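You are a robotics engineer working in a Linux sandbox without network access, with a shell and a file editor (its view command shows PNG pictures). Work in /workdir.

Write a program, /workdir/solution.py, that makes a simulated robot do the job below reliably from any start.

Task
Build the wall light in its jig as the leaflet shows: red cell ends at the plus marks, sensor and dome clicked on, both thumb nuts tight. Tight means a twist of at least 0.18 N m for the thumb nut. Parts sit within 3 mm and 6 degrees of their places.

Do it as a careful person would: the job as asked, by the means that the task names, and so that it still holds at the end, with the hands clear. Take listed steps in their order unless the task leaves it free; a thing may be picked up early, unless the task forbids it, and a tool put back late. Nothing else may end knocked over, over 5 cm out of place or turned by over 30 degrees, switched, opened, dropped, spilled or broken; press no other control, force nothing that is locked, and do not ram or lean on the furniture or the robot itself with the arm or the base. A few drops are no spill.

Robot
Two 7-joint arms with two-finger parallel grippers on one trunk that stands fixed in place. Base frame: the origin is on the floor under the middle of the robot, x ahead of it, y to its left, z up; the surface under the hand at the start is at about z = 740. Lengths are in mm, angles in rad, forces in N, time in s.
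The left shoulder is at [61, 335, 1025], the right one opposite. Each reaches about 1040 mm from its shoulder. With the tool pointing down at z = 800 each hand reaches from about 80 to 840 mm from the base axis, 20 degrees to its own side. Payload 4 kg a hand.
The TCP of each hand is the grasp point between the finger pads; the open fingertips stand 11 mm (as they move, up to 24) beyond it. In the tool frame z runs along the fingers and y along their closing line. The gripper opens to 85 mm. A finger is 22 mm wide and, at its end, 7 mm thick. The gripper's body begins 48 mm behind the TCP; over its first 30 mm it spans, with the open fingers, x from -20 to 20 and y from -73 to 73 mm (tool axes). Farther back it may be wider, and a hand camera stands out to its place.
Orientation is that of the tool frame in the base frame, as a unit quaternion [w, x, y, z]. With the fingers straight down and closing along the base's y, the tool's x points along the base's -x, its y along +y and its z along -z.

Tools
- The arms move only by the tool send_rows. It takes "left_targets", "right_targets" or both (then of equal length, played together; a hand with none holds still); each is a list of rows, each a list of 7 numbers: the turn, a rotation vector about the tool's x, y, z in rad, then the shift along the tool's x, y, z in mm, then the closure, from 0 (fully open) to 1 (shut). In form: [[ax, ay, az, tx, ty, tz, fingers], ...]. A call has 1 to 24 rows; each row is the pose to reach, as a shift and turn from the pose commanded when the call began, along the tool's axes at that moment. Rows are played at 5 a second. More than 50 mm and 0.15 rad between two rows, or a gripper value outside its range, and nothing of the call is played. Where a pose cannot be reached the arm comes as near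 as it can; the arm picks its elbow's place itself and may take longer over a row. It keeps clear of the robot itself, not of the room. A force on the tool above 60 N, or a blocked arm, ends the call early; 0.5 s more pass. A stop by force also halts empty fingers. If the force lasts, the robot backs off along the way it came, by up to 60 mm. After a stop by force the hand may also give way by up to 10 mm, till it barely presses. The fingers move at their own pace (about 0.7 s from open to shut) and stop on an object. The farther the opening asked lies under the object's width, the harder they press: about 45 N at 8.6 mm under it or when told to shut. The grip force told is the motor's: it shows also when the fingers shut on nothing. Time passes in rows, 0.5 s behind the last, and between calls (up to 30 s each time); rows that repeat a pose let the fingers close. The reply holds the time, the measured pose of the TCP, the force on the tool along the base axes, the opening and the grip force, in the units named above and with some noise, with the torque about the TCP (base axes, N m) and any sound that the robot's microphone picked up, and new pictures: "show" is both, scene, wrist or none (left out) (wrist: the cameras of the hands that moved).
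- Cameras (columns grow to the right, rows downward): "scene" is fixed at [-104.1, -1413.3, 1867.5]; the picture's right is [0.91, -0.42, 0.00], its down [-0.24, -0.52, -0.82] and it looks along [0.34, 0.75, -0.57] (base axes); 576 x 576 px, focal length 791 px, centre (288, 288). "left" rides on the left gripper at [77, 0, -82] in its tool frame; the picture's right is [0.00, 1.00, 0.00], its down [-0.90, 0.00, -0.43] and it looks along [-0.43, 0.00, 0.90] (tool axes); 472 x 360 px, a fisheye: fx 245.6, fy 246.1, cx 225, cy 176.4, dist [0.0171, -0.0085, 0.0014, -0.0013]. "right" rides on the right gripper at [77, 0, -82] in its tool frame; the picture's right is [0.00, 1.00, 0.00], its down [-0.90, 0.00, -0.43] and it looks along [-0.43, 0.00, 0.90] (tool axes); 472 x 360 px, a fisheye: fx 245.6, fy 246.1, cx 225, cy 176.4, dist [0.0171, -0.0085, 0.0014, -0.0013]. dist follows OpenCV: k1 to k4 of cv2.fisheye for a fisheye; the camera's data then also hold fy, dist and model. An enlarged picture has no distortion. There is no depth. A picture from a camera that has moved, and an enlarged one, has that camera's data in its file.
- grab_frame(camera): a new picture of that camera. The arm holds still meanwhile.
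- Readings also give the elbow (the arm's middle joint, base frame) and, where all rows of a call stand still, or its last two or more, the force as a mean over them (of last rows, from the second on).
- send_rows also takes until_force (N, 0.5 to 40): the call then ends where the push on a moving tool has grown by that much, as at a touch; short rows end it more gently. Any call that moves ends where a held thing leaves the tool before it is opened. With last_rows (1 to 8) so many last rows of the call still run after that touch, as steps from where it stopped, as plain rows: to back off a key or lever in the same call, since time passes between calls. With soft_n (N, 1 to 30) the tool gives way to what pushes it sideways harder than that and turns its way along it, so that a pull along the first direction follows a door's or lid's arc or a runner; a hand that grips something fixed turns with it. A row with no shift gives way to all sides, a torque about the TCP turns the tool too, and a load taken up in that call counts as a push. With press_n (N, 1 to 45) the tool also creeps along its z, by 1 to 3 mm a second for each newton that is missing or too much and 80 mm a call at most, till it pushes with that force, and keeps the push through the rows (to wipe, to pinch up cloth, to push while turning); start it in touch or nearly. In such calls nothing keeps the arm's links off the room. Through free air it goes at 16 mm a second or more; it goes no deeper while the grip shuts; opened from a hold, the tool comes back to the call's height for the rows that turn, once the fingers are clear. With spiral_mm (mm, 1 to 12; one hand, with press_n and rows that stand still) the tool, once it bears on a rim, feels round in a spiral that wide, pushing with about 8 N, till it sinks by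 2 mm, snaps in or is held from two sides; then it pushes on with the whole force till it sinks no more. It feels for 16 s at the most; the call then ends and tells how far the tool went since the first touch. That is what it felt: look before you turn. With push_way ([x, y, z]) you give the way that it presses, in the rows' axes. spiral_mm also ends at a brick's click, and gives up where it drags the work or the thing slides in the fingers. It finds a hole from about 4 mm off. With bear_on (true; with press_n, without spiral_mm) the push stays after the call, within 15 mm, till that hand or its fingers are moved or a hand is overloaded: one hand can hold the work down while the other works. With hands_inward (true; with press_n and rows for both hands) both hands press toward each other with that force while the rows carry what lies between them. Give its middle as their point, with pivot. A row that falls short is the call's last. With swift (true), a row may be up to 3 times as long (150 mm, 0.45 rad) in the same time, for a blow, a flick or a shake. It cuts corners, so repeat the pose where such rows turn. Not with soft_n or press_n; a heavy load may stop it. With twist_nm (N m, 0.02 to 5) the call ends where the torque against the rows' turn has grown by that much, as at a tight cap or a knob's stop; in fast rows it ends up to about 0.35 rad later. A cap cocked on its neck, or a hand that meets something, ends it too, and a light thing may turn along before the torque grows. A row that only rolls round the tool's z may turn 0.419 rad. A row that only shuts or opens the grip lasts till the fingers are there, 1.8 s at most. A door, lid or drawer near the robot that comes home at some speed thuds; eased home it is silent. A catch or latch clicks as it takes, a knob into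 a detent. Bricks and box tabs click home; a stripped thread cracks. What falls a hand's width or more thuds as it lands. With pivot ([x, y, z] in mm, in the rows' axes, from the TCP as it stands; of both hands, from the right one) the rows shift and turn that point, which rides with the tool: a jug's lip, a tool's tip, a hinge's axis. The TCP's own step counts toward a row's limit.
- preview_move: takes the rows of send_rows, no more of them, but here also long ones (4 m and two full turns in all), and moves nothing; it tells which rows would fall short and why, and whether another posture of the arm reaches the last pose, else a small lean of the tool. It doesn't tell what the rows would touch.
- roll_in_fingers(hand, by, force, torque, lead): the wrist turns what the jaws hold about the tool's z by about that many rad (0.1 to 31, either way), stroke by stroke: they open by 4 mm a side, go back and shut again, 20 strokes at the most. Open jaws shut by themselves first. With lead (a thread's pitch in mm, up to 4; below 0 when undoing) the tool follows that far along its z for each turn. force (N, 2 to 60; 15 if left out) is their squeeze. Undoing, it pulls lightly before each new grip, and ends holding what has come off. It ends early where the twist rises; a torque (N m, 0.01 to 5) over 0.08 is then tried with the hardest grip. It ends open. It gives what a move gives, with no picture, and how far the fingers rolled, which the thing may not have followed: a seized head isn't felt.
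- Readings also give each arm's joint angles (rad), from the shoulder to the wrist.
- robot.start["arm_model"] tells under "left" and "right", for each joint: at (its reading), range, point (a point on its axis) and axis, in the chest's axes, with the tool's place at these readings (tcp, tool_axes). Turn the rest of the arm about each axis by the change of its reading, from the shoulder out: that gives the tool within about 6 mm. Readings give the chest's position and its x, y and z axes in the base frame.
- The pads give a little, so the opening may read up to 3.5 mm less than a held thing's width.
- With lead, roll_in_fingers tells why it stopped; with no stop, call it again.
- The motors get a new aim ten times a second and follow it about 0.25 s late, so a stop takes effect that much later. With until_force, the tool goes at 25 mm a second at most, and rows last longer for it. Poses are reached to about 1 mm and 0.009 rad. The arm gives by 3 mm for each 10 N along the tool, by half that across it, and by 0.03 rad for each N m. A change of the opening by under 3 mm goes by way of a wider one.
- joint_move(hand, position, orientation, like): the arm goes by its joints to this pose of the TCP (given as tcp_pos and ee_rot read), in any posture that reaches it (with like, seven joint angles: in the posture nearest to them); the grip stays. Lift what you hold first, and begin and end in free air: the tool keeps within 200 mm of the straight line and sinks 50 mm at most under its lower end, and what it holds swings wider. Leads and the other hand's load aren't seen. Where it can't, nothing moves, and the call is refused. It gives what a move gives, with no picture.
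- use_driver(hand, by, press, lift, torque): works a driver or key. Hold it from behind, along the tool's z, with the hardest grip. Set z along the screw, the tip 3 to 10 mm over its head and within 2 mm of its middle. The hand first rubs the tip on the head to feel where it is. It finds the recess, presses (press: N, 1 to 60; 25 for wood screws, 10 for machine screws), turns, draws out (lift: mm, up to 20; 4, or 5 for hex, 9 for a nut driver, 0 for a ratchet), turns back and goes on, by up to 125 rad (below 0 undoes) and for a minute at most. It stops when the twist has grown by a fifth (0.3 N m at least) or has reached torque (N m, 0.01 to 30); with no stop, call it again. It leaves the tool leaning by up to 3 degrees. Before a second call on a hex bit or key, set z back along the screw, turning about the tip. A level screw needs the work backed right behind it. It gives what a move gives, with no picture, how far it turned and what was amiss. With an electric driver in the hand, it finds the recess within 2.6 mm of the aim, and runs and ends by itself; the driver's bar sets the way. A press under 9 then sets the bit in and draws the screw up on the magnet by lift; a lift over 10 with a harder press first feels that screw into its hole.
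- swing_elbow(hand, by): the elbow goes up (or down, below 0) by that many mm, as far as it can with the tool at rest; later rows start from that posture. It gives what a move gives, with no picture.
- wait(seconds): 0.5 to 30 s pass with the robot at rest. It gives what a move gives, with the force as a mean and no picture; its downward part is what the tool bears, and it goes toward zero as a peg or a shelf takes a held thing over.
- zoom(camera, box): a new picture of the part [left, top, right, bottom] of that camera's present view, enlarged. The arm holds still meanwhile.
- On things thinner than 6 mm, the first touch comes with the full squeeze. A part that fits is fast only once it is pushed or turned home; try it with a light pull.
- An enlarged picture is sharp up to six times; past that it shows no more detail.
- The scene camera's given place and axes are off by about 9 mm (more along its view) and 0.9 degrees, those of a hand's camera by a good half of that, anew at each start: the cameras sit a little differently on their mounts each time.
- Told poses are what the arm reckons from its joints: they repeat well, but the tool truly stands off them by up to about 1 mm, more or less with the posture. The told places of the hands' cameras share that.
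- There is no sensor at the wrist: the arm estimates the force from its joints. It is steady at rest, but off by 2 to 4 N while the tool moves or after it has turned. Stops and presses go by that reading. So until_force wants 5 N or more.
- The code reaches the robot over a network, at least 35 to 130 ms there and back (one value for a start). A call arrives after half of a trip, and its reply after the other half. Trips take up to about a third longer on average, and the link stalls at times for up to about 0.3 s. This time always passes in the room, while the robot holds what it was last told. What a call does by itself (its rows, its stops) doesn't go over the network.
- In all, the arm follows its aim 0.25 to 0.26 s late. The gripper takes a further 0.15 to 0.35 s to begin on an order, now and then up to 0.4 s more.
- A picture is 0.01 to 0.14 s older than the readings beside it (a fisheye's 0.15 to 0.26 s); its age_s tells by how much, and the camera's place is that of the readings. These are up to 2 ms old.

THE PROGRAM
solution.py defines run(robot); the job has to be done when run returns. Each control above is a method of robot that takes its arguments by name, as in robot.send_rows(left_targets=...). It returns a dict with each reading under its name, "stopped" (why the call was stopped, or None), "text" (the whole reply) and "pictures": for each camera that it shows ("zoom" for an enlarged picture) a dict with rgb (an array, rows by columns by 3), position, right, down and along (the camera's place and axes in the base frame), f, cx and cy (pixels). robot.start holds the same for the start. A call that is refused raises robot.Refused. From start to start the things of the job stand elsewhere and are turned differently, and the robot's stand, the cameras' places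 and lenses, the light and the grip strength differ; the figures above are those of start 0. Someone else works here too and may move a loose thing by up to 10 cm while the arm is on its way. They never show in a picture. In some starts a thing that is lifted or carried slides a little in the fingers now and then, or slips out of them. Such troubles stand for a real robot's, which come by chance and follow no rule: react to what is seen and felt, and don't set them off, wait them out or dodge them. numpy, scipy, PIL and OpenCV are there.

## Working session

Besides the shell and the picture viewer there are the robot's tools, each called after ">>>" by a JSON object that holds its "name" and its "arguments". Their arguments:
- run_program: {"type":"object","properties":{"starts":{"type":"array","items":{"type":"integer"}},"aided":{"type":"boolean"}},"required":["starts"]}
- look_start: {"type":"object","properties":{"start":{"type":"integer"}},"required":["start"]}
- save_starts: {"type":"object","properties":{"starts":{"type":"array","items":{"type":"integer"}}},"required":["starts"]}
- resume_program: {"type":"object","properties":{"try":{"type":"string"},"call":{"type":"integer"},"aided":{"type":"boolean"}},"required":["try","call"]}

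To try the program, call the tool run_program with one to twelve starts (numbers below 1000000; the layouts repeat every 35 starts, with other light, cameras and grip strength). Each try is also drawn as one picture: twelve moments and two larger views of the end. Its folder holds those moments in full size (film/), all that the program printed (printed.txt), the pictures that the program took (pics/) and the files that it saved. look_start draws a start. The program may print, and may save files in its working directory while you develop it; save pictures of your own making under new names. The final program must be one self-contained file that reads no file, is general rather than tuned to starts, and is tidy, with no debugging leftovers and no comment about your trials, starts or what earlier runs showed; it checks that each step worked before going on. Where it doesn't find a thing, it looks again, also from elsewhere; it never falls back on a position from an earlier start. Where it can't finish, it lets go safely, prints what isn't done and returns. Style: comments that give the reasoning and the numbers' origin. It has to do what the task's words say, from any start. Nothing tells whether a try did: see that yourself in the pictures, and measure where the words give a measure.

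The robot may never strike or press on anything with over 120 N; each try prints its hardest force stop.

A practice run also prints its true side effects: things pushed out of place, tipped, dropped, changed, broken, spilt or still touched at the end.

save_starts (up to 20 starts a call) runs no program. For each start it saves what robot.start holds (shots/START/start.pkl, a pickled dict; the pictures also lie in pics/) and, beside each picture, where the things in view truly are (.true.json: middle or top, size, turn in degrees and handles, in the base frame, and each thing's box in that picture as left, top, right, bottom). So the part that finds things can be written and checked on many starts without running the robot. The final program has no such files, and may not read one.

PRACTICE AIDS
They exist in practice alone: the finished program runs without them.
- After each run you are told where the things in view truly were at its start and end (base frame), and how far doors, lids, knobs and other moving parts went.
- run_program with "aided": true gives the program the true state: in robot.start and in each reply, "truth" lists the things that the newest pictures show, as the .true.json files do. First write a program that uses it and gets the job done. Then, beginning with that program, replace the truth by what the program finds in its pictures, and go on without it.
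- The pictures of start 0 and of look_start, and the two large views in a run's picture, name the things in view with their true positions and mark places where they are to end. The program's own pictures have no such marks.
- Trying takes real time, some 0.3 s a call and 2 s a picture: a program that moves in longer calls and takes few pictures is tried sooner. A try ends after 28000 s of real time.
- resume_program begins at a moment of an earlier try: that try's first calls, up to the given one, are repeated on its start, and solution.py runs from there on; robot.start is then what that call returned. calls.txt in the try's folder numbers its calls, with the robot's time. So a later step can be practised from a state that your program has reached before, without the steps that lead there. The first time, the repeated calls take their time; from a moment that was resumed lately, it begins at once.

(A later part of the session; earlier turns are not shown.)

```bash
cd /workdir; cat src/04_find.py src/05_arm.py
```

```text
# ---------------------------------------------------------------------------------- finding things

class Thing:
    """A thing on the bench, with a score for how surely it is what it seems."""

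    def __init__(self, kind, at, score=2.5):
        self.kind, self.pose, self.score = kind, at, score

    @property
    def middle(self):
        return apply(self.pose, (0, 0, self.kind.height / 2))

    @property
    def points(self):
        return apply(self.pose, self.kind.shape.edges[::3, 0])

    def covers(self, point, margin=0.0):
        hull = cv2.convexHull(apply(self.pose, self.kind.corners)[:, :2].astype(np.float32))
        return cv2.pointPolygonTest(hull, (float(point[0]), float(point[1])), True) > -margin


def top_view(views, chart, z):
    """The views as one picture of the plane at height z, each spot taken from those that see it nearest and
    steepest. The mat serves as a colour card, which undoes exposure and colour cast."""
    points = chart.points(z)
    total, weights = np.zeros(points.shape), np.full(chart.size, 1e-30)
    for view in views:
        seen = view.shows(points[::4, ::4].reshape(-1, 3)).reshape(chart.size[0] // 4, -1)
        seen = cv2.erode(seen.astype(np.uint8), None).repeat(4, 0).repeat(4, 1)
        r, g, b = view.rgb.transpose(2, 0, 1)
        mat = (g > 1.3 * r + 5) & (g > b)
        gain = np.array([58, 100, 86]) / np.median(view.rgb[mat], 0) if mat.mean() > 0.02 else 1.0
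        ray = points - view.pose[:3, 3]
        weight = seen * (300 * ray[..., 2] ** 2 / norm(ray, axis=2) ** 3) ** 10
        total += view.read(view.rgb, view.project(points)) * gain * weight[..., None]
        weights += weight
    return (total / weights[..., None]).astype(np.float32)


def colours(top):
    """How far each spot of a top view has each colour. The mat reads warm -0.25, cool -0.07, light 81."""
    r, g, b = top.transpose(2, 0, 1)
    warm, cool, light = (r - g) / (r + g + 10), (b - g) / (b + g + 10), top.mean(2)
    plain = ramp(warm, -0.14, -0.07) * ramp(warm, 0.13, 0.07) * ramp(abs(cool), 0.14, 0.08)
    contrast = cv2.morphologyEx(light, cv2.MORPH_GRADIENT, np.ones((3, 3)))
    mat = ramp(warm, -0.1, -0.16) * ramp(cool, 0.03, -0.01)
    mat_cool = cv2.blur(mat * cool, (31, 31)) / (cv2.blur(mat, (31, 31)) + 1e-3)
    return {
        'mat': mat,
        'plain': plain,
        'black': plain * ramp(light, 115, 90) * (light > 0),
        'grey': plain * ramp(light, 175, 145) * (light > 0),
        'haze': plain * ramp(light, 100, 115),
        'pale': plain * ramp(light, 110, 135),
        'white': plain * ramp(light, 140, 175),
        'glitter': plain * ramp(contrast / (light + 60), 0.12, 0.3),
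        'resin': ramp(warm, -0.05, -0.1) * ramp(cool - mat_cool, -0.005, -0.03),
        'yellow': ramp(cool, -0.2, -0.3) * ramp(warm, -0.05, 0) * ramp(warm, 0.2, 0.14),
        'orange': ramp(warm, 0.1, 0.16) * ramp(cool, -0.05, -0.1),
        'red': ramp(warm, 0.12, 0.22) * ramp(cool, -0.14, -0.08),
        'blue': ramp(cool, 0.06, 0.13)}


def outlines_like(kind, maps, chart, count):
    """Up to `count` (score, x, y, yaw) where the kind's colours fill its outline and end there."""
    shrink = 2 if kind.radius > 60 else 1
    cell = chart.cell * shrink
    half = 2 * cell * np.ceil((kind.radius + 14) / cell / 2)
    stamp = Chart((-half, -half), (half, half), cell)
    names = {name for name, _ in kind.paint if name}
    rim = kind.paint[0][0] if kind.paint[0][0] in ('yellow', 'orange', 'blue') else 'plain'
    maps = {name: cv2.blur(maps[name], (shrink, shrink))[::shrink, ::shrink] for name in names | {rim}}
    turns = int(np.clip(kind.radius, 24, 90) / kind.ways) if kind.ways else 1
    yaws, scores = np.arange(turns) * 2 * np.pi / max(kind.ways, 1) / turns, []
    for yaw in yaws:
        patches = np.zeros(stamp.size, np.uint8)
        for k, (_, outline) in enumerate(kind.paint, 1):
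            stamp.fill(patches, apply(flat(yaw=yaw), outline), k)
        away = cv2.distanceTransform((patches == 0).astype(np.uint8), cv2.DIST_L2, 3) * cell
        areas = [(rim, (away > 3) & (away < 11))] + [(name, patches == k) for k, (name, _) in enumerate(kind.paint, 1) if name]
        spill, *filled = [cv2.filter2D(maps[name], -1, area / area.sum()).clip(0) for name, area in areas]
        scores.append(np.prod(filled, 0) ** (1 / len(filled)) * (1 - spill))
    best, found = np.max(scores, 0), []
    while len(found) < count and best.max() > 0.2:
        i, j = np.unravel_index(best.argmax(), best.shape)
        found.append((best[i, j], *(chart.low + cell * np.array([i, j])), yaws[np.argmax([s[i, j] for s in scores])]))
        cv2.circle(best, (int(j), int(i)), int(max(18, kind.radius / 2) / cell), 0, -1)
    return found


def best_views(views, kind, at, count):
    """The views that show most of a thing, and largest."""
    points = apply(at, kind.shape.edges[::7, 0])
    worth = np.array([view.shows(points).mean() ** 3 * view.scale(points) for view in views])
    return [views[k] for k in np.argsort(-worth)[:count] if worth[k] > 0.5 * worth.max()]


def find_things(views, wanted, chart, table):
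    """Things lying on the bench as they usually do, the likeliest first; `wanted` counts them by kind."""
    maps = functools.cache(lambda z: colours(top_view(views, chart, table + z)))
    found = []
    for kind, count in wanted.items():
        for score, x, y, yaw in outlines_like(kind, maps(37 if kind is HOOD else 10), chart, count + 3):
            guess = flat(x, y, table + RESTS_AT.get(kind, 0), yaw)
            seen = best_views(views, kind, guess, 2)
            turn = 11 / kind.radius * bool(kind.ways)
            # The case's outline doesn't tell which end has the board's bay; its inside does.
            at, support = max((fit(seen, kind.shape, guess @ flat(yaw=flip), (9, 9, 1, 0, 0, turn), (9, 9, 0, 0, 0, turn))
                               for flip in ((0, np.pi) if kind is CASE else (0,))), key=lambda result: result[1])
            if score + support / kind.crisp > 1:
                found.append(Thing(kind, at, score + support / kind.crisp))
    kept = []
    for thing in sorted(found, key=lambda thing: -thing.score):
        rivals = [other for other in kept if {other.kind, thing.kind} != {RACK, CELL}]
        if not any(other.covers(thing.middle) or thing.covers(other.middle) for other in rivals):
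            kept.append(thing)
    return kept


def strange_spots(view, kind, things, chart, table):
    """Where something of about this kind's size lies on the mat that is none of the known things."""
    points = chart.points(table + 8)
    top = top_view([view], chart, table + 8)
    known = np.zeros(view.rgb.shape[:2], np.uint8)
    for thing in things:
        cv2.fillConvexPoly(known, cv2.convexHull(view.project(thing.points).astype(np.int32)), 1)
    strange = (colours(top)['mat'] < 0.5) & (top[..., 1] > 0) & (view.read(cv2.dilate(known, None), view.project(points)) == 0)
    patches, count = ndimage.label(ndimage.binary_opening(strange, np.ones((3, 3))))
    usual = cv2.contourArea(cv2.convexHull(kind.corners[:, :2].astype(np.float32))) / chart.cell ** 2
    return [points[patches == k].mean(0) for k in range(1, count + 1) if 0.2 < (patches == k).sum() / usual < 3]


def postures(kind):
    """The turns in which a fallen part is looked for. A small one may lie any way up, a long one lies about level."""
    def turns(count, ways=1):
        return np.arange(count // ways) * 2 * np.pi / count
    if kind.radius < 30:
        angles = [(yaw, tip, spin) for tip in np.linspace(0, np.pi, 13) for yaw in turns(int(23 * np.sin(tip)) + 1)
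                  for spin in turns(24, kind.ways or 24)]
    else:
        angles = [(yaw, 0, 0) for yaw in turns(2 * int(kind.radius), kind.ways)]
        angles += [(0, tip * np.pi / 2, 0) for tip in BOTH if kind is CELL]
    return Rotation.from_euler('ZYZ', angles).as_matrix()


def locate(views, kind, spot, heights, known, possible):
    """A thing of this kind in any posture near a spot, with its middle at one of the heights, or None. The
    outline of each posture is slid over each view; the best matches of all views together are then fitted."""
    cell, reach = max(1.0, kind.radius / 60), 30 + kind.radius / 4
    across = np.arange(-reach, reach, 1.5 * cell)
    middles = np.stack(np.meshgrid(spot[0] + across, spot[1] + across, heights), -1).reshape(len(across), -1, 3)
    levelled = [view.levelled(spot, kind.radius + reach + 15, cell) for view in views]
    for view in views + levelled:
        view.discount(known)
    fields = [(view, cv2.GaussianBlur(view.grain, (0, 0), 1.0), view.project(middles)) for view in levelled]
    guesses = []
    for turn in postures(kind):
        at, score = pose(spot, turn) @ flat(z=-kind.height / 2), 0
        for view, field, where in fields:
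            uv, way = view.trace(kind.shape.outline(apply(inv(at), view.pose[:3, 3])), inv(view.pose) @ at)
            uv = (uv - view.project(spot)).round().astype(int)
            stamp = np.zeros((2 * abs(uv).max() + 1,) * 2 + (2,), np.float32)
            stamp[tuple(uv.T[::-1] + len(stamp) // 2)] = doubled(way)
            score += view.read(sum(cv2.filter2D(field[..., k], -1, stamp[..., k]) for k in (0, 1)) / norm(stamp), where)
        guesses.append((score.max(), pose(middles.reshape(-1, 3)[score.argmax()] - spot) @ at))
    guesses = guesses[:1] + sorted(guesses, key=lambda guess: -guess[0])[:20 if kind.radius < 30 else 6]
    spans = None if kind.radius < 30 else (6, 6, 10, 0.5 * (kind is not CELL), 0.3, 0.03)
    best, most = None, 0
    for _, guess in guesses:
        at = fit(views, kind.shape, guess, (5, 5, 5, 0.2, 0.2, 0.2), spans)[0] if spans else guess
        for seen in (levelled, views):
            at, support = fit(seen, kind.shape, at, (5, 5, 5, 0.2, 0.2, 0.2), covers=known)
        thing = Thing(kind, at, 1 + support / kind.crisp)
        shown, whole = (sum(len(view.outline(kind.shape, at, covers)) for view in views) for covers in (known, ()))
        evidence = (support - 0.15) * shown
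        if support > 0.7 * kind.crisp and shown > 0.4 * whole and evidence > most and possible(thing):
            best, most = thing, evidence
    return best


def mount_from_pads(view):
    """The camera's pose on the tool as far as a close-up of the shut pads tells it: all but its tilt."""
    pads = view.hand @ PAD_SIDE
    pads = pads @ nudge(search([(view, np.r_[PADS.edges, FINGERS.edges][:, :2])], pads, np.array([14, 9, 12, 0, 0, 0])))
    return PAD_SIDE @ inv(pads) @ view.pose


def calibrate(close_up, views, jig, mount):
    """The camera's pose on the tool: the pads fix the camera to the hand, and its tilt
    follows from the jig, which is level and in the same place in every view."""
    def sight(view, edges, at):
        return view, edges, lambda x: inv(view.hand @ mount @ nudge(x)) @ at(x)
    sights = [sight(close_up, PADS.edges[:, :2], lambda x: close_up.hand @ PAD_SIDE)] * 3
    for view in views:
        edges = view.outline(JIG.shape, jig)
        if len(edges) > 150:
            sights.append(sight(view, edges, lambda x: jig @ nudge(x[6:])))
    x = adjust(sights, [4, 4, 4, 0.015, 0.015, 0.015, 5, 5, 2, 0, 0, 0.02], (8, 6, 5, 4, 3, 3, 2, 2))
    return mount @ nudge(x)


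# -------------------------------------------------------------------------------------------- arms

class Failed(Exception):
    """A move didn't work out, and is worth another try; the message says what was seen or felt."""


class Stuck(Exception):
    """The job can't go on."""


DOWN = pose(turn=(np.pi, 0, 0))  # fingers down, the camera toward +x
UPPER_ARM, FOREARM, HAND = 420.8, 314.4, 309.5  # between the joints of robot.start["arm_model"]
HUNTING = np.diag([0.5, 0.5, 0.6, 0.002, 0.002, 0.004]) ** 2  # how the tool strays about its aim


def hand_pose(position, yaw, lean=(0, 0, 0)):
    return pose(position, lean) @ flat(yaw=yaw) @ DOWN


def lean_and_yaw(hand):
    lean = swing(-UP, hand[:3, 2])
    return lean, yaw_of(pose(turn=-lean) @ hand)


def plumb(start, z, step=28):
    """Poses straight up or down to a height."""
    rise = z - start[2, 3]
    return [raised(start, height) for height in np.linspace(0, rise, int(np.ceil(abs(rise) / step)) + 1)[1:]]


class Link:
    """Calls the robot and listens to every reply: a part snaps as it clicks on, and pops as it comes off."""

    def __init__(self, robot):
        self.robot, self.clicks = robot, 0

    def __call__(self, control, **arguments):
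        try:
            reply = getattr(self.robot, control)(**arguments)
        except self.robot.Refused as refusal:
            raise Failed(f'{control} was refused: {refusal}') from refusal
        for sound in re.findall('snap|pop', str(reply.get('heard'))):
            self.clicks = max(self.clicks + (1 if sound == 'snap' else -1), 0)
        return reply


class Arm:
    """One arm with its gripper and camera. `pose` is the measured pose and `aim` the commanded one;
    `load` is the thing in its fingers and `held` that thing's pose in the tool frame."""

    def __init__(self, call, start, side):
        self.call, self.side = call, side
        self.sign = 1 if side == 'left' else -1
        self.shoulder = np.add(start['chest position'], start['arm_model'][side]['point'][1])
        self.note(start)
        self.aim, self.doubt, self.asked = self.pose, HUNTING.copy(), min(self.width, 85)
        self.load, self.held, self.shunned = None, None, []
        picture = start['pictures'].get(side) or call('grab_frame', camera=side)['pictures'][side]
        axes = Rotation.from_matrix(np.array([picture['right'], picture['down'], picture['along']]).T)
        self.mount = inv(self.pose) @ pose(picture['position'], axes.as_matrix())
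        self.first_view = self.view(picture)

    def note(self, reply):
        def read(name):
            return np.array(reply[f'{self.side}_{name}'], float)
        self.pose = pose(read('tcp_pos'), Rotation.from_quat(np.roll(read('ee_rot'), -1)).as_matrix())
        self.width, self.squeeze, self.force = float(read('width')), float(read('grip_force')), read('contact_force')
        self.joints, self.elbow = read('joint angles'), read('elbow')
        return reply

    def view(self, picture):
        return View(picture, self.pose, self.width, self.mount)

    def frame(self):
        return self.view(self.call('grab_frame', camera=self.side)['pictures'][self.side])

    def zoom(self, points, margin):
        """A close-up that holds the points with so many mm round them, as far as the camera sees them."""
        seen = apply(inv(self.pose @ self.mount), points)
        seen = seen[norm(seen, axis=1) < norm(seen, axis=1).min() + 45]  # of a long part, the near end will do
        size = np.array(self.first_view.rgb.shape[1::-1])
        uv = np.clip(self.first_view.pixels(seen), 0, size)
        half = np.ptp(uv, axis=0).max() / 2 + margin * self.first_view.focal[0] / norm(seen.mean(0))
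        half = int(np.clip(half, size[0] / 12, 140))  # past six times it shows no more
        middle = np.clip((uv.min(0) + uv.max(0)) / 2, half, size - half).astype(int)
        box = [*(middle - half).tolist(), *(middle + half).tolist()]
        return self.view(self.call('zoom', camera=self.side, box=box)['pictures']['zoom'])

    def bearing(self, hand):
        """The direction from the shoulder to the wrist. The last joint is at zero when the yaw equals it."""
        wrist = apply(hand, (0, 0, -HAND)) - self.shoulder
        return np.arctan2(wrist[1], wrist[0])

    def strain(self, hand):
        """How awkward a pose is with the elbow up: 0 if easy, a few near the arm's limits, else infinite.
        Poses near one that has given trouble count as awkward too."""
        wrist = apply(hand, (0, 0, -HAND)) - self.shoulder
        span = norm(wrist)
        if not 260 < span < UPPER_ARM + FOREARM - 7 or hand[2, 2] > -0.7:
            return np.inf
        twist = abs(wrap(lean_and_yaw(hand)[1] - self.bearing(hand)))
        bend = norm(swing(wrist - self.highest_elbow(wrist), hand[:3, 2]))
        if twist > 2.95 or not 0.25 < bend < 1.98:  # a straight wrist is singular
            return np.inf
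        across = -self.sign * hand[1, 3] - 0.5 * (hand[0, 3] - 350)  # toward the other arm at rest
        return (3 * ramp(span, 700, 728) + 2 * ramp(twist, 2.3, 2.95) + 2 * ramp(bend, 1.8, 1.98)
                + 2 * ramp(bend, 0.45, 0.25) + 2 * ramp(across, -100, 160) + 40 * ramp(across, 160, 220)
                + 5 * sum(close(hand, other, 50, 0.25) for other in self.shunned))

    @staticmethod
    def highest_elbow(wrist):
        along = unit(wrist)
        out = (UPPER_ARM ** 2 - FOREARM ** 2 + wrist @ wrist) / (2 * norm(wrist))
        return out * along + np.sqrt(max(UPPER_ARM ** 2 - out ** 2, 0)) * unit(UP - along[2] * along)

    def rows(self, poses):
        steps = [inv(self.aim) @ at for at in poses]
        return [[*turn_of(step).tolist(), *step[:3, 3].tolist(), float(1 - self.asked / 85)] for step in steps]

    def follow(self, reply, goal, unsure=0.0):
        """Rows count from the commanded pose, which no reading tells. It is kept by dead reckoning and drawn
        toward the readings by a Kalman filter; `unsure` is how far, in mm, the call may have shifted it."""
        self.note(reply)
        back = inv(goal) @ self.aim
        carry = np.kron(np.eye(2), back[:3, :3])
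        carry[:3, 3:] = np.cross(back[:3, 3], back[:3, :3], axis=0)
        off = inv(goal) @ self.pose
        off = np.r_[off[:3, 3], turn_of(off)]
        surprise = np.where(off ** 2 > 16 * np.diag(HUNTING), 4 * abs(off), 0)
        doubt = carry @ self.doubt @ carry.T + np.diag(surprise + np.repeat([0.05 + unsure, 0.0002], 3)) ** 2
        gain = doubt @ inv(doubt + HUNTING * (9 if unsure else 1))
        self.aim, self.doubt = goal @ nudge(gain @ off), doubt - gain @ doubt
        return reply

    def play(self, poses, **how):
        for k in range(0, len(poses), 24):
            part = poses[k:k + 24]
            reply = self.note(self.call('send_rows', **{f'{self.side}_targets': self.rows(part)}, **how))
            if "row's line" in reply['text']:  # a touch leaves the commanded pose on the line, as far as the tool got
                self.follow(reply, raised(part[-1], self.pose[2, 3] - part[-1][2, 3]))
            elif reply['stopped']:
                self.follow(reply, self.pose, 3.0)
            else:
                self.follow(reply, part[-1], 3.0 * ('short by' in reply['text']))
            if reply['stopped'] or self.load and self.empty:
                break
        return reply

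    @property
    def empty(self):
        return self.width < self.asked + 3 or self.squeeze < 3

    def turning_to(self, goal):
        """The angle from the aim to a goal, the way round that the last joint's range allows, and a function
        that gives the pose at a position with a share of that turn done."""
        (lean, yaw), (new_lean, new_yaw) = lean_and_yaw(self.aim), lean_and_yaw(goal)
        change = wrap(new_yaw - yaw)
        if not close(self.aim, goal, 100, 0.2):
            wound = self.bearing(self.aim) - self.sign * self.joints[6]
            change = self.bearing(goal) + wrap(new_yaw - self.bearing(goal)) - wound - wrap(yaw - wound)
        return (abs(change) + norm(new_lean - lean),
                lambda position, share: hand_pose(position, yaw + share * change, lean + share * (new_lean - lean)))

    def line(self, start, goal, step, turn):
        """Poses from a start, which is turned like the aim, to a goal, at most so far apart."""
        shift, (angle, turned) = goal[:3, 3] - start[:3, 3], self.turning_to(goal)
        count = int(max(norm(shift) / step, angle / turn)) + 1
        return [turned(start[:3, 3] + u * shift, u) for u in np.arange(1, count + 1) / count]

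    def move(self, goal):
        self.play(self.line(self.aim, goal, 25, 0.1))

    def go(self, poses, **how):
        """Follow a long way through free air, and see that the hand arrives."""
        goal = poses[-1]
        reply = self.play(poses + [goal], **how)
        if self.load and self.empty:
            raise Failed(f'the {self.load.kind.name} left the fingers on the way')
        if not reply['stopped']:
            self.lift_elbow()
            if not close(self.pose, goal, 6, 0.05) and close(self.pose, goal, 60, 1):
                self.move(goal)
        if not close(self.pose, goal, 12, 0.1):
            self.shunned.append(goal)
            raise Failed(f"the {self.side} arm did not arrive: {reply['stopped'] or 'it fell short'}")

    def travel(self, goal, height):
        """Up to a height of the TCP, across, and down to the goal. Swift rows cut corners unless repeated."""
        first, last = (raised(at, max(height - at[2, 3], 0)) for at in (self.aim, goal))
        self.go(plumb(self.aim, first[2, 3]) + [first] + self.line(first, last, 60, 0.3) + [last]
                + plumb(last, goal[2, 3]) + [goal], swift=True)

    def lift_elbow(self):
        """Turning the hand swings the elbow aside, toward the wall or the other arm: bring it back up."""
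        top = self.shoulder + self.highest_elbow(apply(self.pose, (0, 0, -HAND)) - self.shoulder)
        if norm(top - self.elbow) > 190:
            with contextlib.suppress(Failed):
                self.note(self.call('swing_elbow', hand=self.side, by=float(top[2] - self.elbow[2] - 3)))

    def lower(self, goal, force, past=0.0):
        """Go down to a pose, and so far past it, slowly at the end, till something resists. Gives the gap left."""
        start = self.aim[2, 3] - goal[2, 3]
        heights = np.r_[np.arange(start - 2, 6, -4.8), np.arange(min(start, 5), -past, -2.5), -past, -past]
        if not self.play([raised(goal, height) for height in heights], until_force=force)['stopped']:
            self.aim[2, 3] = goal[2, 3] - past  # in touch the arm gives, so the reading says nothing of the aim
        return self.pose[2, 3] - goal[2, 3]

    def set_opening(self, width):
        self.asked = float(np.clip(width, 0, 85))
        self.play([self.aim])

    def let_go(self):
        """Open just enough to clear the part, since its neighbours are near, and back off."""
        self.load = None
        self.set_opening(self.width + 5)
        rise = plumb(self.aim, self.pose[2, 3] + 45, 16)
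        self.play(rise + rise[-1:])

    def roll(self, by, **how):
        """Turn the nut between the fingers; gives why it stopped, if it did."""
        reply = self.note(self.call('roll_in_fingers', hand=self.side, by=by, **how))
        self.aim, self.doubt, self.asked = self.pose, 9 * HUNTING, min(self.width, 85)
        return reply['stopped'] or ''
```

```bash
cd /workdir; cat src/06_plan.py src/07_bench.py
```

```text
# ---------------------------------------------------------------------------------- choosing a grip

HOVER = 55  # a part is looked at from so far above the gripping pose
LEAN = 0.6  # with more lean than this the hand's camera would come down on the bench


@functools.cache
def hand_points(width):
    """Points on the fingers, and on the underside of the body, the camera and the box across from it."""
    inner, tip = width / 2, tip_reach(width)
    sections = [(0, 11, 7), (4, 11, 7), (8, 11, 13), (14, 11, 13), (22, 11, 13), (30, 11, 14), (37, 19.5, 22), (45, 19.5, 31)]
    fingers = [(x, side * (inner + y), tip - back) for back, half, thick in sections for side in BOTH
               for x in np.linspace(-half, half, 7) for y in np.linspace(0, thick, 4)]
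    body = [(x, y, -48) for x in np.linspace(-20, 20, 5) for y in np.linspace(-1, 1, 13) * max(62, inner + 31)]
    body += [(side * x, y, -64) for side in BOTH for x in range(35, 105, 11) for y in range(-24, 25, 12)]
    return np.array(fingers), np.array(body, float)


class Relief:
    """The heights of things round a spot, to tell how near a hand comes to them. `room` tells for points
    how far they are from the leaflet and the walls."""

    def __init__(self, things, spot, half, table, room):
        self.chart, self.table, self.room = Chart(spot[:2] - half, spot[:2] + half, 1), table, room
        self.heights = {0: np.full(self.chart.size, table, np.float32)}
        solids = [apply(thing.pose, solid[2]) for thing in things for solid in thing.kind.shape.solids]
        for corners in sorted(solids, key=lambda corners: corners[:, 2].max()):
            self.chart.fill(self.heights[0], corners, corners[:, 2].max())

    def clearance(self, points, margin):
        """How far each point is above all that lies within a margin of it."""
        if margin not in self.heights:
            ring = cv2.getStructuringElement(cv2.MORPH_ELLIPSE, (2 * margin + 1,) * 2)
            self.heights[margin] = cv2.dilate(self.heights[0], ring)
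        return points[..., 2] - self.chart.read(self.heights[margin], points)

    def crowding(self, hand, width):
        """0 with room to spare, a few when it gets tight, 30 or more where the hand would hit something."""
        fingers, body = (apply(hand, points) for points in hand_points(round(width)))
        return (sum(cost * ramp(self.clearance(fingers, margin).min(), 0, -1.5) for margin, cost in ((0, 30), (2, 3), (6, 1)))
                + 40 * (self.clearance(body, 6).min() < 5)
                + 40 * ramp(self.room(np.r_[fingers, body]).min(), 8, -25) ** 2)


def alike(kind, at):
    """The poses in which a thing looks the same."""
    count = kind.ways or 24
    return [at @ flat(yaw=2 * np.pi * k / count) for k in range(count)]


def nearest_alike(kind, at, other):
    yaw = yaw_of(inv(at) @ other)
    return at @ flat(yaw=yaw - wrap(yaw, 2 * np.pi / kind.ways) if kind.ways else yaw)


class Hold(typing.NamedTuple):
    """One way to hold a part."""
    cost: float
    proper: bool  # whether the part can be seated this way
    width: float
    span: float  # the opening at which the fingers first touch it
    before: np.ndarray  # the part's pose in the tool frame before the fingers close,
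    after: np.ndarray  # and after


@functools.cache
def holds(kind):
    """The ways to hold a part, the plainest first."""
    usual, found = GRIPS[kind], []

    def add(grip, cost, yaw, pitch=0, roll=0, slide=0, aside=0, beyond=None, skew=0):
        at = flat(slide, 0, grip.middle, yaw) @ pose(turn=(0, pitch, 0)) @ pose(turn=(roll, 0, 0)) @ DOWN
        # Leaning lowers a corner of a fingertip, so the hand rises by as much.
        drop = 10 * abs(at[2, 0]) + (grip.width / 2 + 4) * abs(at[2, 1])
        beyond = (grip.middle - grip.tips - drop) / -at[2, 2] if beyond is None else beyond
        held = inv(at @ flat(aside, 0, beyond - tip_reach(grip.width)))
        proper = grip is usual and abs(pitch) <= (0.01 if kind is NUT else LEAN)  # a nut is turned about the tool's z
        span = (grip.width + 22 * abs(np.sin(skew))) / np.cos(skew)
        found.append(Hold(cost, proper, grip.width, span, held @ flat(yaw=skew), held))
    for yaw in {CASE: (0, np.pi), CELL: (0, np.pi), BOARD: (0, np.pi / 2)}.get(kind, (0,)):
        add(usual, 5, yaw, beyond=0.7)  # by the very tips, as a strip needs that lies flat on the mat
        for pitch in np.linspace(-LEAN, LEAN, 13):
            cost = 8 * abs(pitch) + 12 * pitch ** 2
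            for slide, roll in itertools.product({0, usual.slide, -usual.slide}, set(np.linspace(-1, 1, 7) * usual.roll)):
                add(usual, cost + 2 * bool(slide) + 40 * abs(roll), yaw, pitch, roll, slide)
            for side in BOTH:  # for parts that lie crosswise and too far out for an upright hand
                if kind is CASE:
                    add(STUD_BLOCK, cost + 10, yaw + np.pi / 2, pitch, slide=side * STUDS[0])
                for skew in (0.35, 0.7) if kind is LENS else ():  # the closing fingers swing it into line
                    add(usual, cost + 6 * skew, yaw, pitch, skew=side * skew)
        if kind.radius < 40:  # from the side or from below, for a part that has tipped over
            for pitch, side, aside, beyond in itertools.product(np.arange(0.65, 2.7, 0.1), BOTH, (0, 6, -6), (6, 3.5, 1)):
                add(usual, 9 + 10 * pitch + abs(aside) / 6 - beyond / 2, yaw, side * pitch, aside=aside, beyond=beyond)
    return sorted(found, key=lambda hold: hold.cost)


class Plan(typing.NamedTuple):
    cost: float
    arm: Arm
    hand: np.ndarray  # the tool's pose at the grip
    opening: float
    hold: Hold


def turning(arm, start, goal):
    """A small cost for turning the hand, which takes time."""
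    first, last = (arm.bearing(at) + wrap(lean_and_yaw(at)[1] - arm.bearing(at)) for at in (start, goal))
    return 0.3 * abs(last - first)


def plan_setting(arm, kind, held, width, start, seats, relief):
    """(cost, the tool's pose) to set down a part held this way. Of a tipped part, as far upright as the lean allows."""
    options = []
    for at in seats:
        hand = at @ inv(held)
        lean, yaw = lean_and_yaw(hand)
        if norm(lean) > LEAN + 0.04 and kind.radius < 40:
            hand = hand_pose((0, 0, 0), yaw, LEAN * unit(lean))
            points = apply(hand, np.r_[apply(held, kind.corners), hand_points(round(width + 5))[0]])
            hand[:3, 3] = at[:3, 3] - (*(hand @ held)[:2, 3], points[:, 2].min())
        cost = arm.strain(raised(hand, GRIPS[kind].entry + 20))
        if cost < np.inf:
            cost += relief.crowding(hand, width + 5) + turning(arm, start, hand)
        options.append((cost, hand))
    return min(options, key=lambda option: option[0])


def plan_grip(arms, thing, around, seats, at_seat, stop_over):
    """The easiest way to take a thing such that the same hand can set it on a seat, or None.
    For a stop-over on the mat, any grip will do."""
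    kind, best = thing.kind, None
    for hold in holds(kind):
        if best and hold.cost > best.cost:
            break
        for arm in arms if hold.proper or stop_over else ():
            options = []
            for at in alike(kind, thing.pose):
                hand = at @ inv(hold.before)
                strain = max(arm.strain(hand), arm.strain(raised(hand, HOVER)))
                if strain < np.inf and apply(hand, hand_points(round(hold.width))[0])[:, 2].min() > around.table - 1.5:
                    options += [(strain + turning(arm, arm.pose, hand) + around.crowding(hand, hold.span + spare) + 8 / spare,
                                 hand, hold.span + spare) for spare in (18, 10, 6)]
            if options:
                cost, hand, opening = min(options, key=lambda option: option[0])
                cost += hold.cost + plan_setting(arm, kind, hold.after, hold.width, hand, seats, at_seat)[0]
                if cost < (best.cost if best else np.inf):
                    best = Plan(cost, arm, hand, opening, hold)
    return best


def cheapest_way(points, cost):
    """The way from the first of these points to the second, through neighbours, with the least summed cost."""
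    a, b = cKDTree(points).query_pairs(28, output_type='ndarray').T
    graph = sparse.coo_matrix(((norm(points[a] - points[b], axis=1) + 0.1) * (cost[a] + cost[b]), (a, b)), (len(points),) * 2)
    following, way = sparse.csgraph.dijkstra(graph, False, 1, True)[1], [0]
    while way[-1] > 1 or len(way) == 1:
        way.append(max(following[way[-1]], 1))
    return points[way]


def plan_carry(arm, goal, relief):
    """Poses that take the load to above the goal. It stays low and over the bare mat as long as it can, so that
    it comes to no harm and does none if it slips, and the hand turns where it is well away from the leaflet."""
    ends = np.array([arm.aim[:3, 3], goal[:3, 3]])
    points = np.r_[ends, Chart(ends.min(0) - 180, ends.max(0) + 180, 12).points(0).reshape(-1, 3)]
    points[:, 2] = relief.table
    out = norm((points - arm.shoulder)[:, :2], axis=1)
    way = cheapest_way(points, 1 + 5 * ramp(-relief.clearance(points, 25), 0, 40) * (arm.load.kind.radius < 100)
                       + 5 * ramp(relief.room(points), 130, 30) + 20 * (out > max(*out[:2], 640)) + 20 * (points[:, 0] < 330))
    steps = norm(np.diff(way, axis=0), axis=1) + 0.1
    shares = steps * (0.05 + ramp(relief.room(way[1:]), 60, 130))
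    shares /= shares.sum()
    angle, turned = arm.turning_to(goal)
    rows = np.r_[0, np.cumsum(np.maximum(steps / 26, angle * shares / 0.14))]
    samples = [np.interp(np.linspace(0, rows[-1], int(rows[-1]) + 2), rows, values)
               for values in (way[:, 0], way[:, 1], np.r_[0, np.cumsum(shares)])]
    hands = np.array([turned((x, y, 0), share) for x, y, share in zip(*samples)])
    kind = arm.load.kind
    swept = apply(hands, np.concatenate([apply(arm.held, np.r_[kind.corners, kind.shape.edges[::4, 0]]), *hand_points(round(arm.width))]))
    # 23 mm clears every small part, even one that has been moved since it was seen.
    heights = np.maximum(9 - relief.clearance(swept, 14), relief.table + 23 - swept[..., 2]).max(1)
    heights = ndimage.grey_dilation(heights, structure=[-90, -60, -30, 0, 0, 0, -30, -60, -90], mode='nearest')
    return plumb(arm.aim, heights[0]) + [raised(hand, height) for hand, height in zip(hands, heights)]


# --------------------------------------------------------------------------------------- the bench

class Bench:
    """What lies where, and the looks that it takes to know."""

    def __init__(self, robot):
        self.call = Link(robot)
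        self.arms = [Arm(self.call, robot.start, side) for side in ('left', 'right')]
        self.table = 740.0
        self.chart = Chart((180, -660), (1060, 720), 2)  # all that the hands can reach
        self.room_map = np.full(self.chart.size, 1000.0)
        self.fixed, self.loose = [], []

    def carrier(self, kind):
        return next(thing for thing in self.fixed if thing.kind is kind)

    def relief(self, spot, but=None, half=200):
        things = [thing for thing in self.fixed + self.loose if thing is not but]
        return Relief(things, spot, half, self.table, self.room)

    def room(self, points):
        """How far points are from the walls and from the leaflet, which leans back by over 0.6 of its height."""
        return self.chart.read(self.room_map, points - np.clip(points[..., 2:] - self.table, 0, 100) * (0.6, 0, 0))

    def covers(self, thing):
        """What may hide a thing from a camera."""
        return [(other.kind.shape, other.pose) for other in self.fixed + self.loose if other is not thing
                and other.pose[2, 3] + other.kind.height > thing.pose[2, 3] + 2
                and norm(other.middle - thing.middle) < other.kind.radius + thing.kind.radius + 30]

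    def measure(self, view, thing, spread, spans):
        """A thing's pose in a close-up, and the match: above 1 where it is, under 0.6 where it is not."""
        at, support = fit([view], thing.kind.shape, thing.pose, spread, spans, self.covers(thing))
        if thing.kind is CELL:
            (plus, minus), = view.read(view.rgb, view.project(apply(at, [(26, 0, 18), (-26, 0, 18)]))[None]) @ (1, -1, 0)
            at = at @ flat(yaw=np.pi * (minus > max(plus, 0) + 25))  # the edges hardly tell which end is red
        return at, support / thing.kind.crisp

    def park(self, arm):
        rest = hand_pose((300, 410 * arm.sign, 980), -1.2 * arm.sign)
        if not close(arm.pose, rest, 30, 1):
            arm.travel(rest, self.table + 120)

    def clear_of(self, arm):
        """Take the other arm out of this one's way."""
        self.park(self.arms[arm is self.arms[0]])

    def look_with_both(self, x, y, z, yaw, opening):
        routes = {}
        for arm in self.arms:
            arm.asked = opening
            routes[arm] = arm.line(arm.aim, hand_pose((x, arm.sign * y, z), -arm.sign * yaw), 60, 0.3)
        count = max(map(len, routes.values())) + 2
        reply = self.call('send_rows', swift=True, show='wrist', **{
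            f'{arm.side}_targets': arm.rows(poses + poses[-1:] * (count - len(poses))) for arm, poses in routes.items()})
        for arm, poses in routes.items():
            arm.follow(reply, poses[-1])
        return [arm.view(reply['pictures'][arm.side]) for arm in self.arms]

    def survey(self):
        """Look over the whole bench, find how the cameras truly sit on the hands, and list the things."""
        rounds = [[arm.first_view for arm in self.arms], self.look_with_both(400, 300, 990, 2.9, 0)]
        pads = [arm.zoom(apply(arm.pose @ PAD_SIDE, PADS.edges[:, 0]), 14) for arm in self.arms]
        for arm, close_up in zip(self.arms, pads):
            arm.mount = mount_from_pads(close_up)
        rounds.append(self.look_with_both(670, 410, 960, 1.7, 85))

        def find(wanted):
            for pair in rounds:
                for arm, view in zip(self.arms, pair):
                    view.pose = view.hand @ arm.mount
            return find_things(sum(rounds, []), wanted, self.chart, self.table)
        for x, y, yaw in ((670, 170, 1.9), (520, 200, 1.2), (400, 250, 0.5)):
            rounds.append(self.look_with_both(x, y, 960, yaw, 85))
            jigs = [jig for jig in find({JIG: 1}) if jig.score > 1.2]
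            if jigs:
                break
        else:
            raise Stuck('the jig is nowhere to be seen')
        for arm, close_up, views in zip(self.arms, pads, zip(*rounds)):
            arm.mount = calibrate(close_up, views, jigs[0].pose, arm.mount)
        found = find(KIT) + jigs
        for kind, count in KIT.items():
            (self.loose if kind in GRIPS else self.fixed).extend([thing for thing in found if thing.kind is kind][:count])
        jig = self.carrier(JIG)
        jig.pose = min(alike(JIG, jig.pose), key=lambda at: at[1, 0])  # the leaflet has the board's bay on the right
        self.map_room(sum(rounds, []))

    def map_room(self, views):
        """What is neither mat nor a known thing, and runs off the chart, is the leaflet's stand or a wall."""
        other = (colours(top_view(views, self.chart, self.table))['mat'] < 0.5).astype(np.uint8)
        for thing in self.fixed + self.loose:
            self.chart.fill(other, apply(thing.pose, thing.kind.corners + 8 * np.sign(thing.kind.corners)), 0)
        _, patches = cv2.connectedComponents(cv2.morphologyEx(other, cv2.MORPH_OPEN, np.ones((25, 25))))
        tall = np.isin(patches, patches[-1]) & (patches > 0) & (self.chart.points(0)[..., 0] > 350)
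        self.room_map = self.chart.cell * (ndimage.distance_transform_edt(~tall) - ndimage.distance_transform_edt(tall))

    def look_down(self, spot, earlier=()):
        """Bring a camera over a spot, well away from where the earlier views were taken. Gives its arm."""
        def cost(option):
            arm, hand = option
            eye = (hand @ arm.mount)[:3, 3]
            return (arm.strain(hand) + turning(arm, arm.aim, hand) + norm(hand[:3, 3] - arm.aim[:3, 3]) / 300
                    + 6 * norm(hand[:2, 2]) + 20 * ramp(self.room(hand[:3, 3]), 130, 60)
                    + sum(15 * ramp(norm(eye - view.pose[:3, 3]), 130, 30) for view in earlier))
        arm, hand = min(((arm, hand_pose((*spot[:2], self.table), yaw, lean * np.cross(unit(spot - arm.shoulder), UP))
                          @ flat(25, 0, -200)) for arm in self.arms for yaw in np.arange(12) * np.pi / 6
                         for lean in (0, 0.25, 0.5)), key=cost)
        if cost((arm, hand)) > 40:
            raise Failed('no hand can look at that spot')
        self.clear_of(arm)
        arm.asked = 85
        arm.travel(hand, self.table + 120)
        return arm

    def examine(self, kind, spot):
        """Look at a spot from two sides for a thing of this kind that isn't known yet, however it lies."""
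        relief = self.relief(spot)
        top = self.table - relief.clearance(np.r_[spot[:2], self.table], 25)
        heights = np.arange(self.table + 1, min(top, self.table + 58) + min(kind.radius, 35), 3)
        spot, views = np.r_[spot[:2], heights.mean()], []
        for _ in range(2):
            arm = self.look_down(spot, views)
            views.append(arm.zoom(spot[None], kind.radius + 45) if kind.radius < 100 else arm.frame())

        def possible(thing):
            points = np.r_[thing.points, apply(thing.pose, kind.corners)]
            return (points[:, 2].min() > self.table - 3 and relief.clearance(points, 2).min() < 3.5 + RESTS_AT.get(kind, 0) and not any(
                other.kind.radius < 2 * kind.radius and norm(other.middle - thing.middle) < 8 for other in self.fixed + self.loose))
        thing = locate(views, kind, spot, heights, self.covers(Thing(kind, flat(*spot[:2], self.table))), possible)
        if thing and kind is CELL and abs(thing.pose[2, 0]) < 0.9:  # its roll about its own axis is no matter
            along = thing.pose[:3, 0]
            across = unit(np.cross(UP, along))
            thing.pose = pose(thing.middle, np.c_[along, across, np.cross(along, across)]) @ flat(z=-9)
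        if thing and tilt_of(thing.pose) < 3 / kind.radius and abs(thing.pose[2, 3] - self.table) < 2.5:
            thing.pose = flat(*thing.middle[:2], self.table, yaw_of(thing.pose))
        return thing

    def search_for(self, kind, trail):
        """Find a thing that has gone astray: along its trail, then all over the mat, then on the jig."""
        jig = self.carrier(JIG)
        trail = np.array(trail[::-1] or [jig.middle])

        def thinned(spots, distance):
            kept = []
            for spot in spots:
                if all(norm((spot - other)[:2]) > distance for other in kept):
                    kept.append(spot)
                    yield spot

        def nearest_first(spots):
            return sorted(spots, key=lambda spot: norm((trail - spot)[:, :2], axis=1).min())

        def on_the_mat(middle):
            try:
                view, chart = self.look_down(middle).frame(), Chart(middle - 230, middle + 230, 2)
            except Failed:
                return []
            things = self.fixed + self.loose
            upright = [new.middle for new in find_things([view], {kind: KIT[kind]}, chart, self.table) if new.score > 1.3
                       and not any(old.kind is not RACK and old.covers(new.middle) for old in things)]
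            return nearest_first(spot for spot in upright + strange_spots(view, kind, things, chart, self.table)
                                 if spot[0] > 230 and self.room(spot) > 0)

        def suspects():
            far = []
            for middle in thinned(trail, 170):
                for spot in on_the_mat(middle):
                    if norm((trail - spot)[:, :2], axis=1).min() < 115:
                        yield spot
                    else:
                        far.append(spot)
            yield from (spot for spot in trail if any(thing.covers(spot, 10) for thing in self.fixed + self.loose))
            yield from far
            yield from nearest_first(apply(jig.pose, [(x, 0, 0) for x in range(-125, 126, 50)]))
            for middle in nearest_first(np.array([(x, y, self.table) for x in (360, 680) for y in range(-450, 560, 250)])):
                yield from on_the_mat(middle)
        for spot in itertools.islice(thinned(suspects(), 22 + kind.radius / 4), 40):
            with contextlib.suppress(Failed):
                thing = self.examine(kind, spot)
                if thing:
                    self.loose.append(thing)
                    return
        raise Stuck(f'a {kind.name} is nowhere to be seen')
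```

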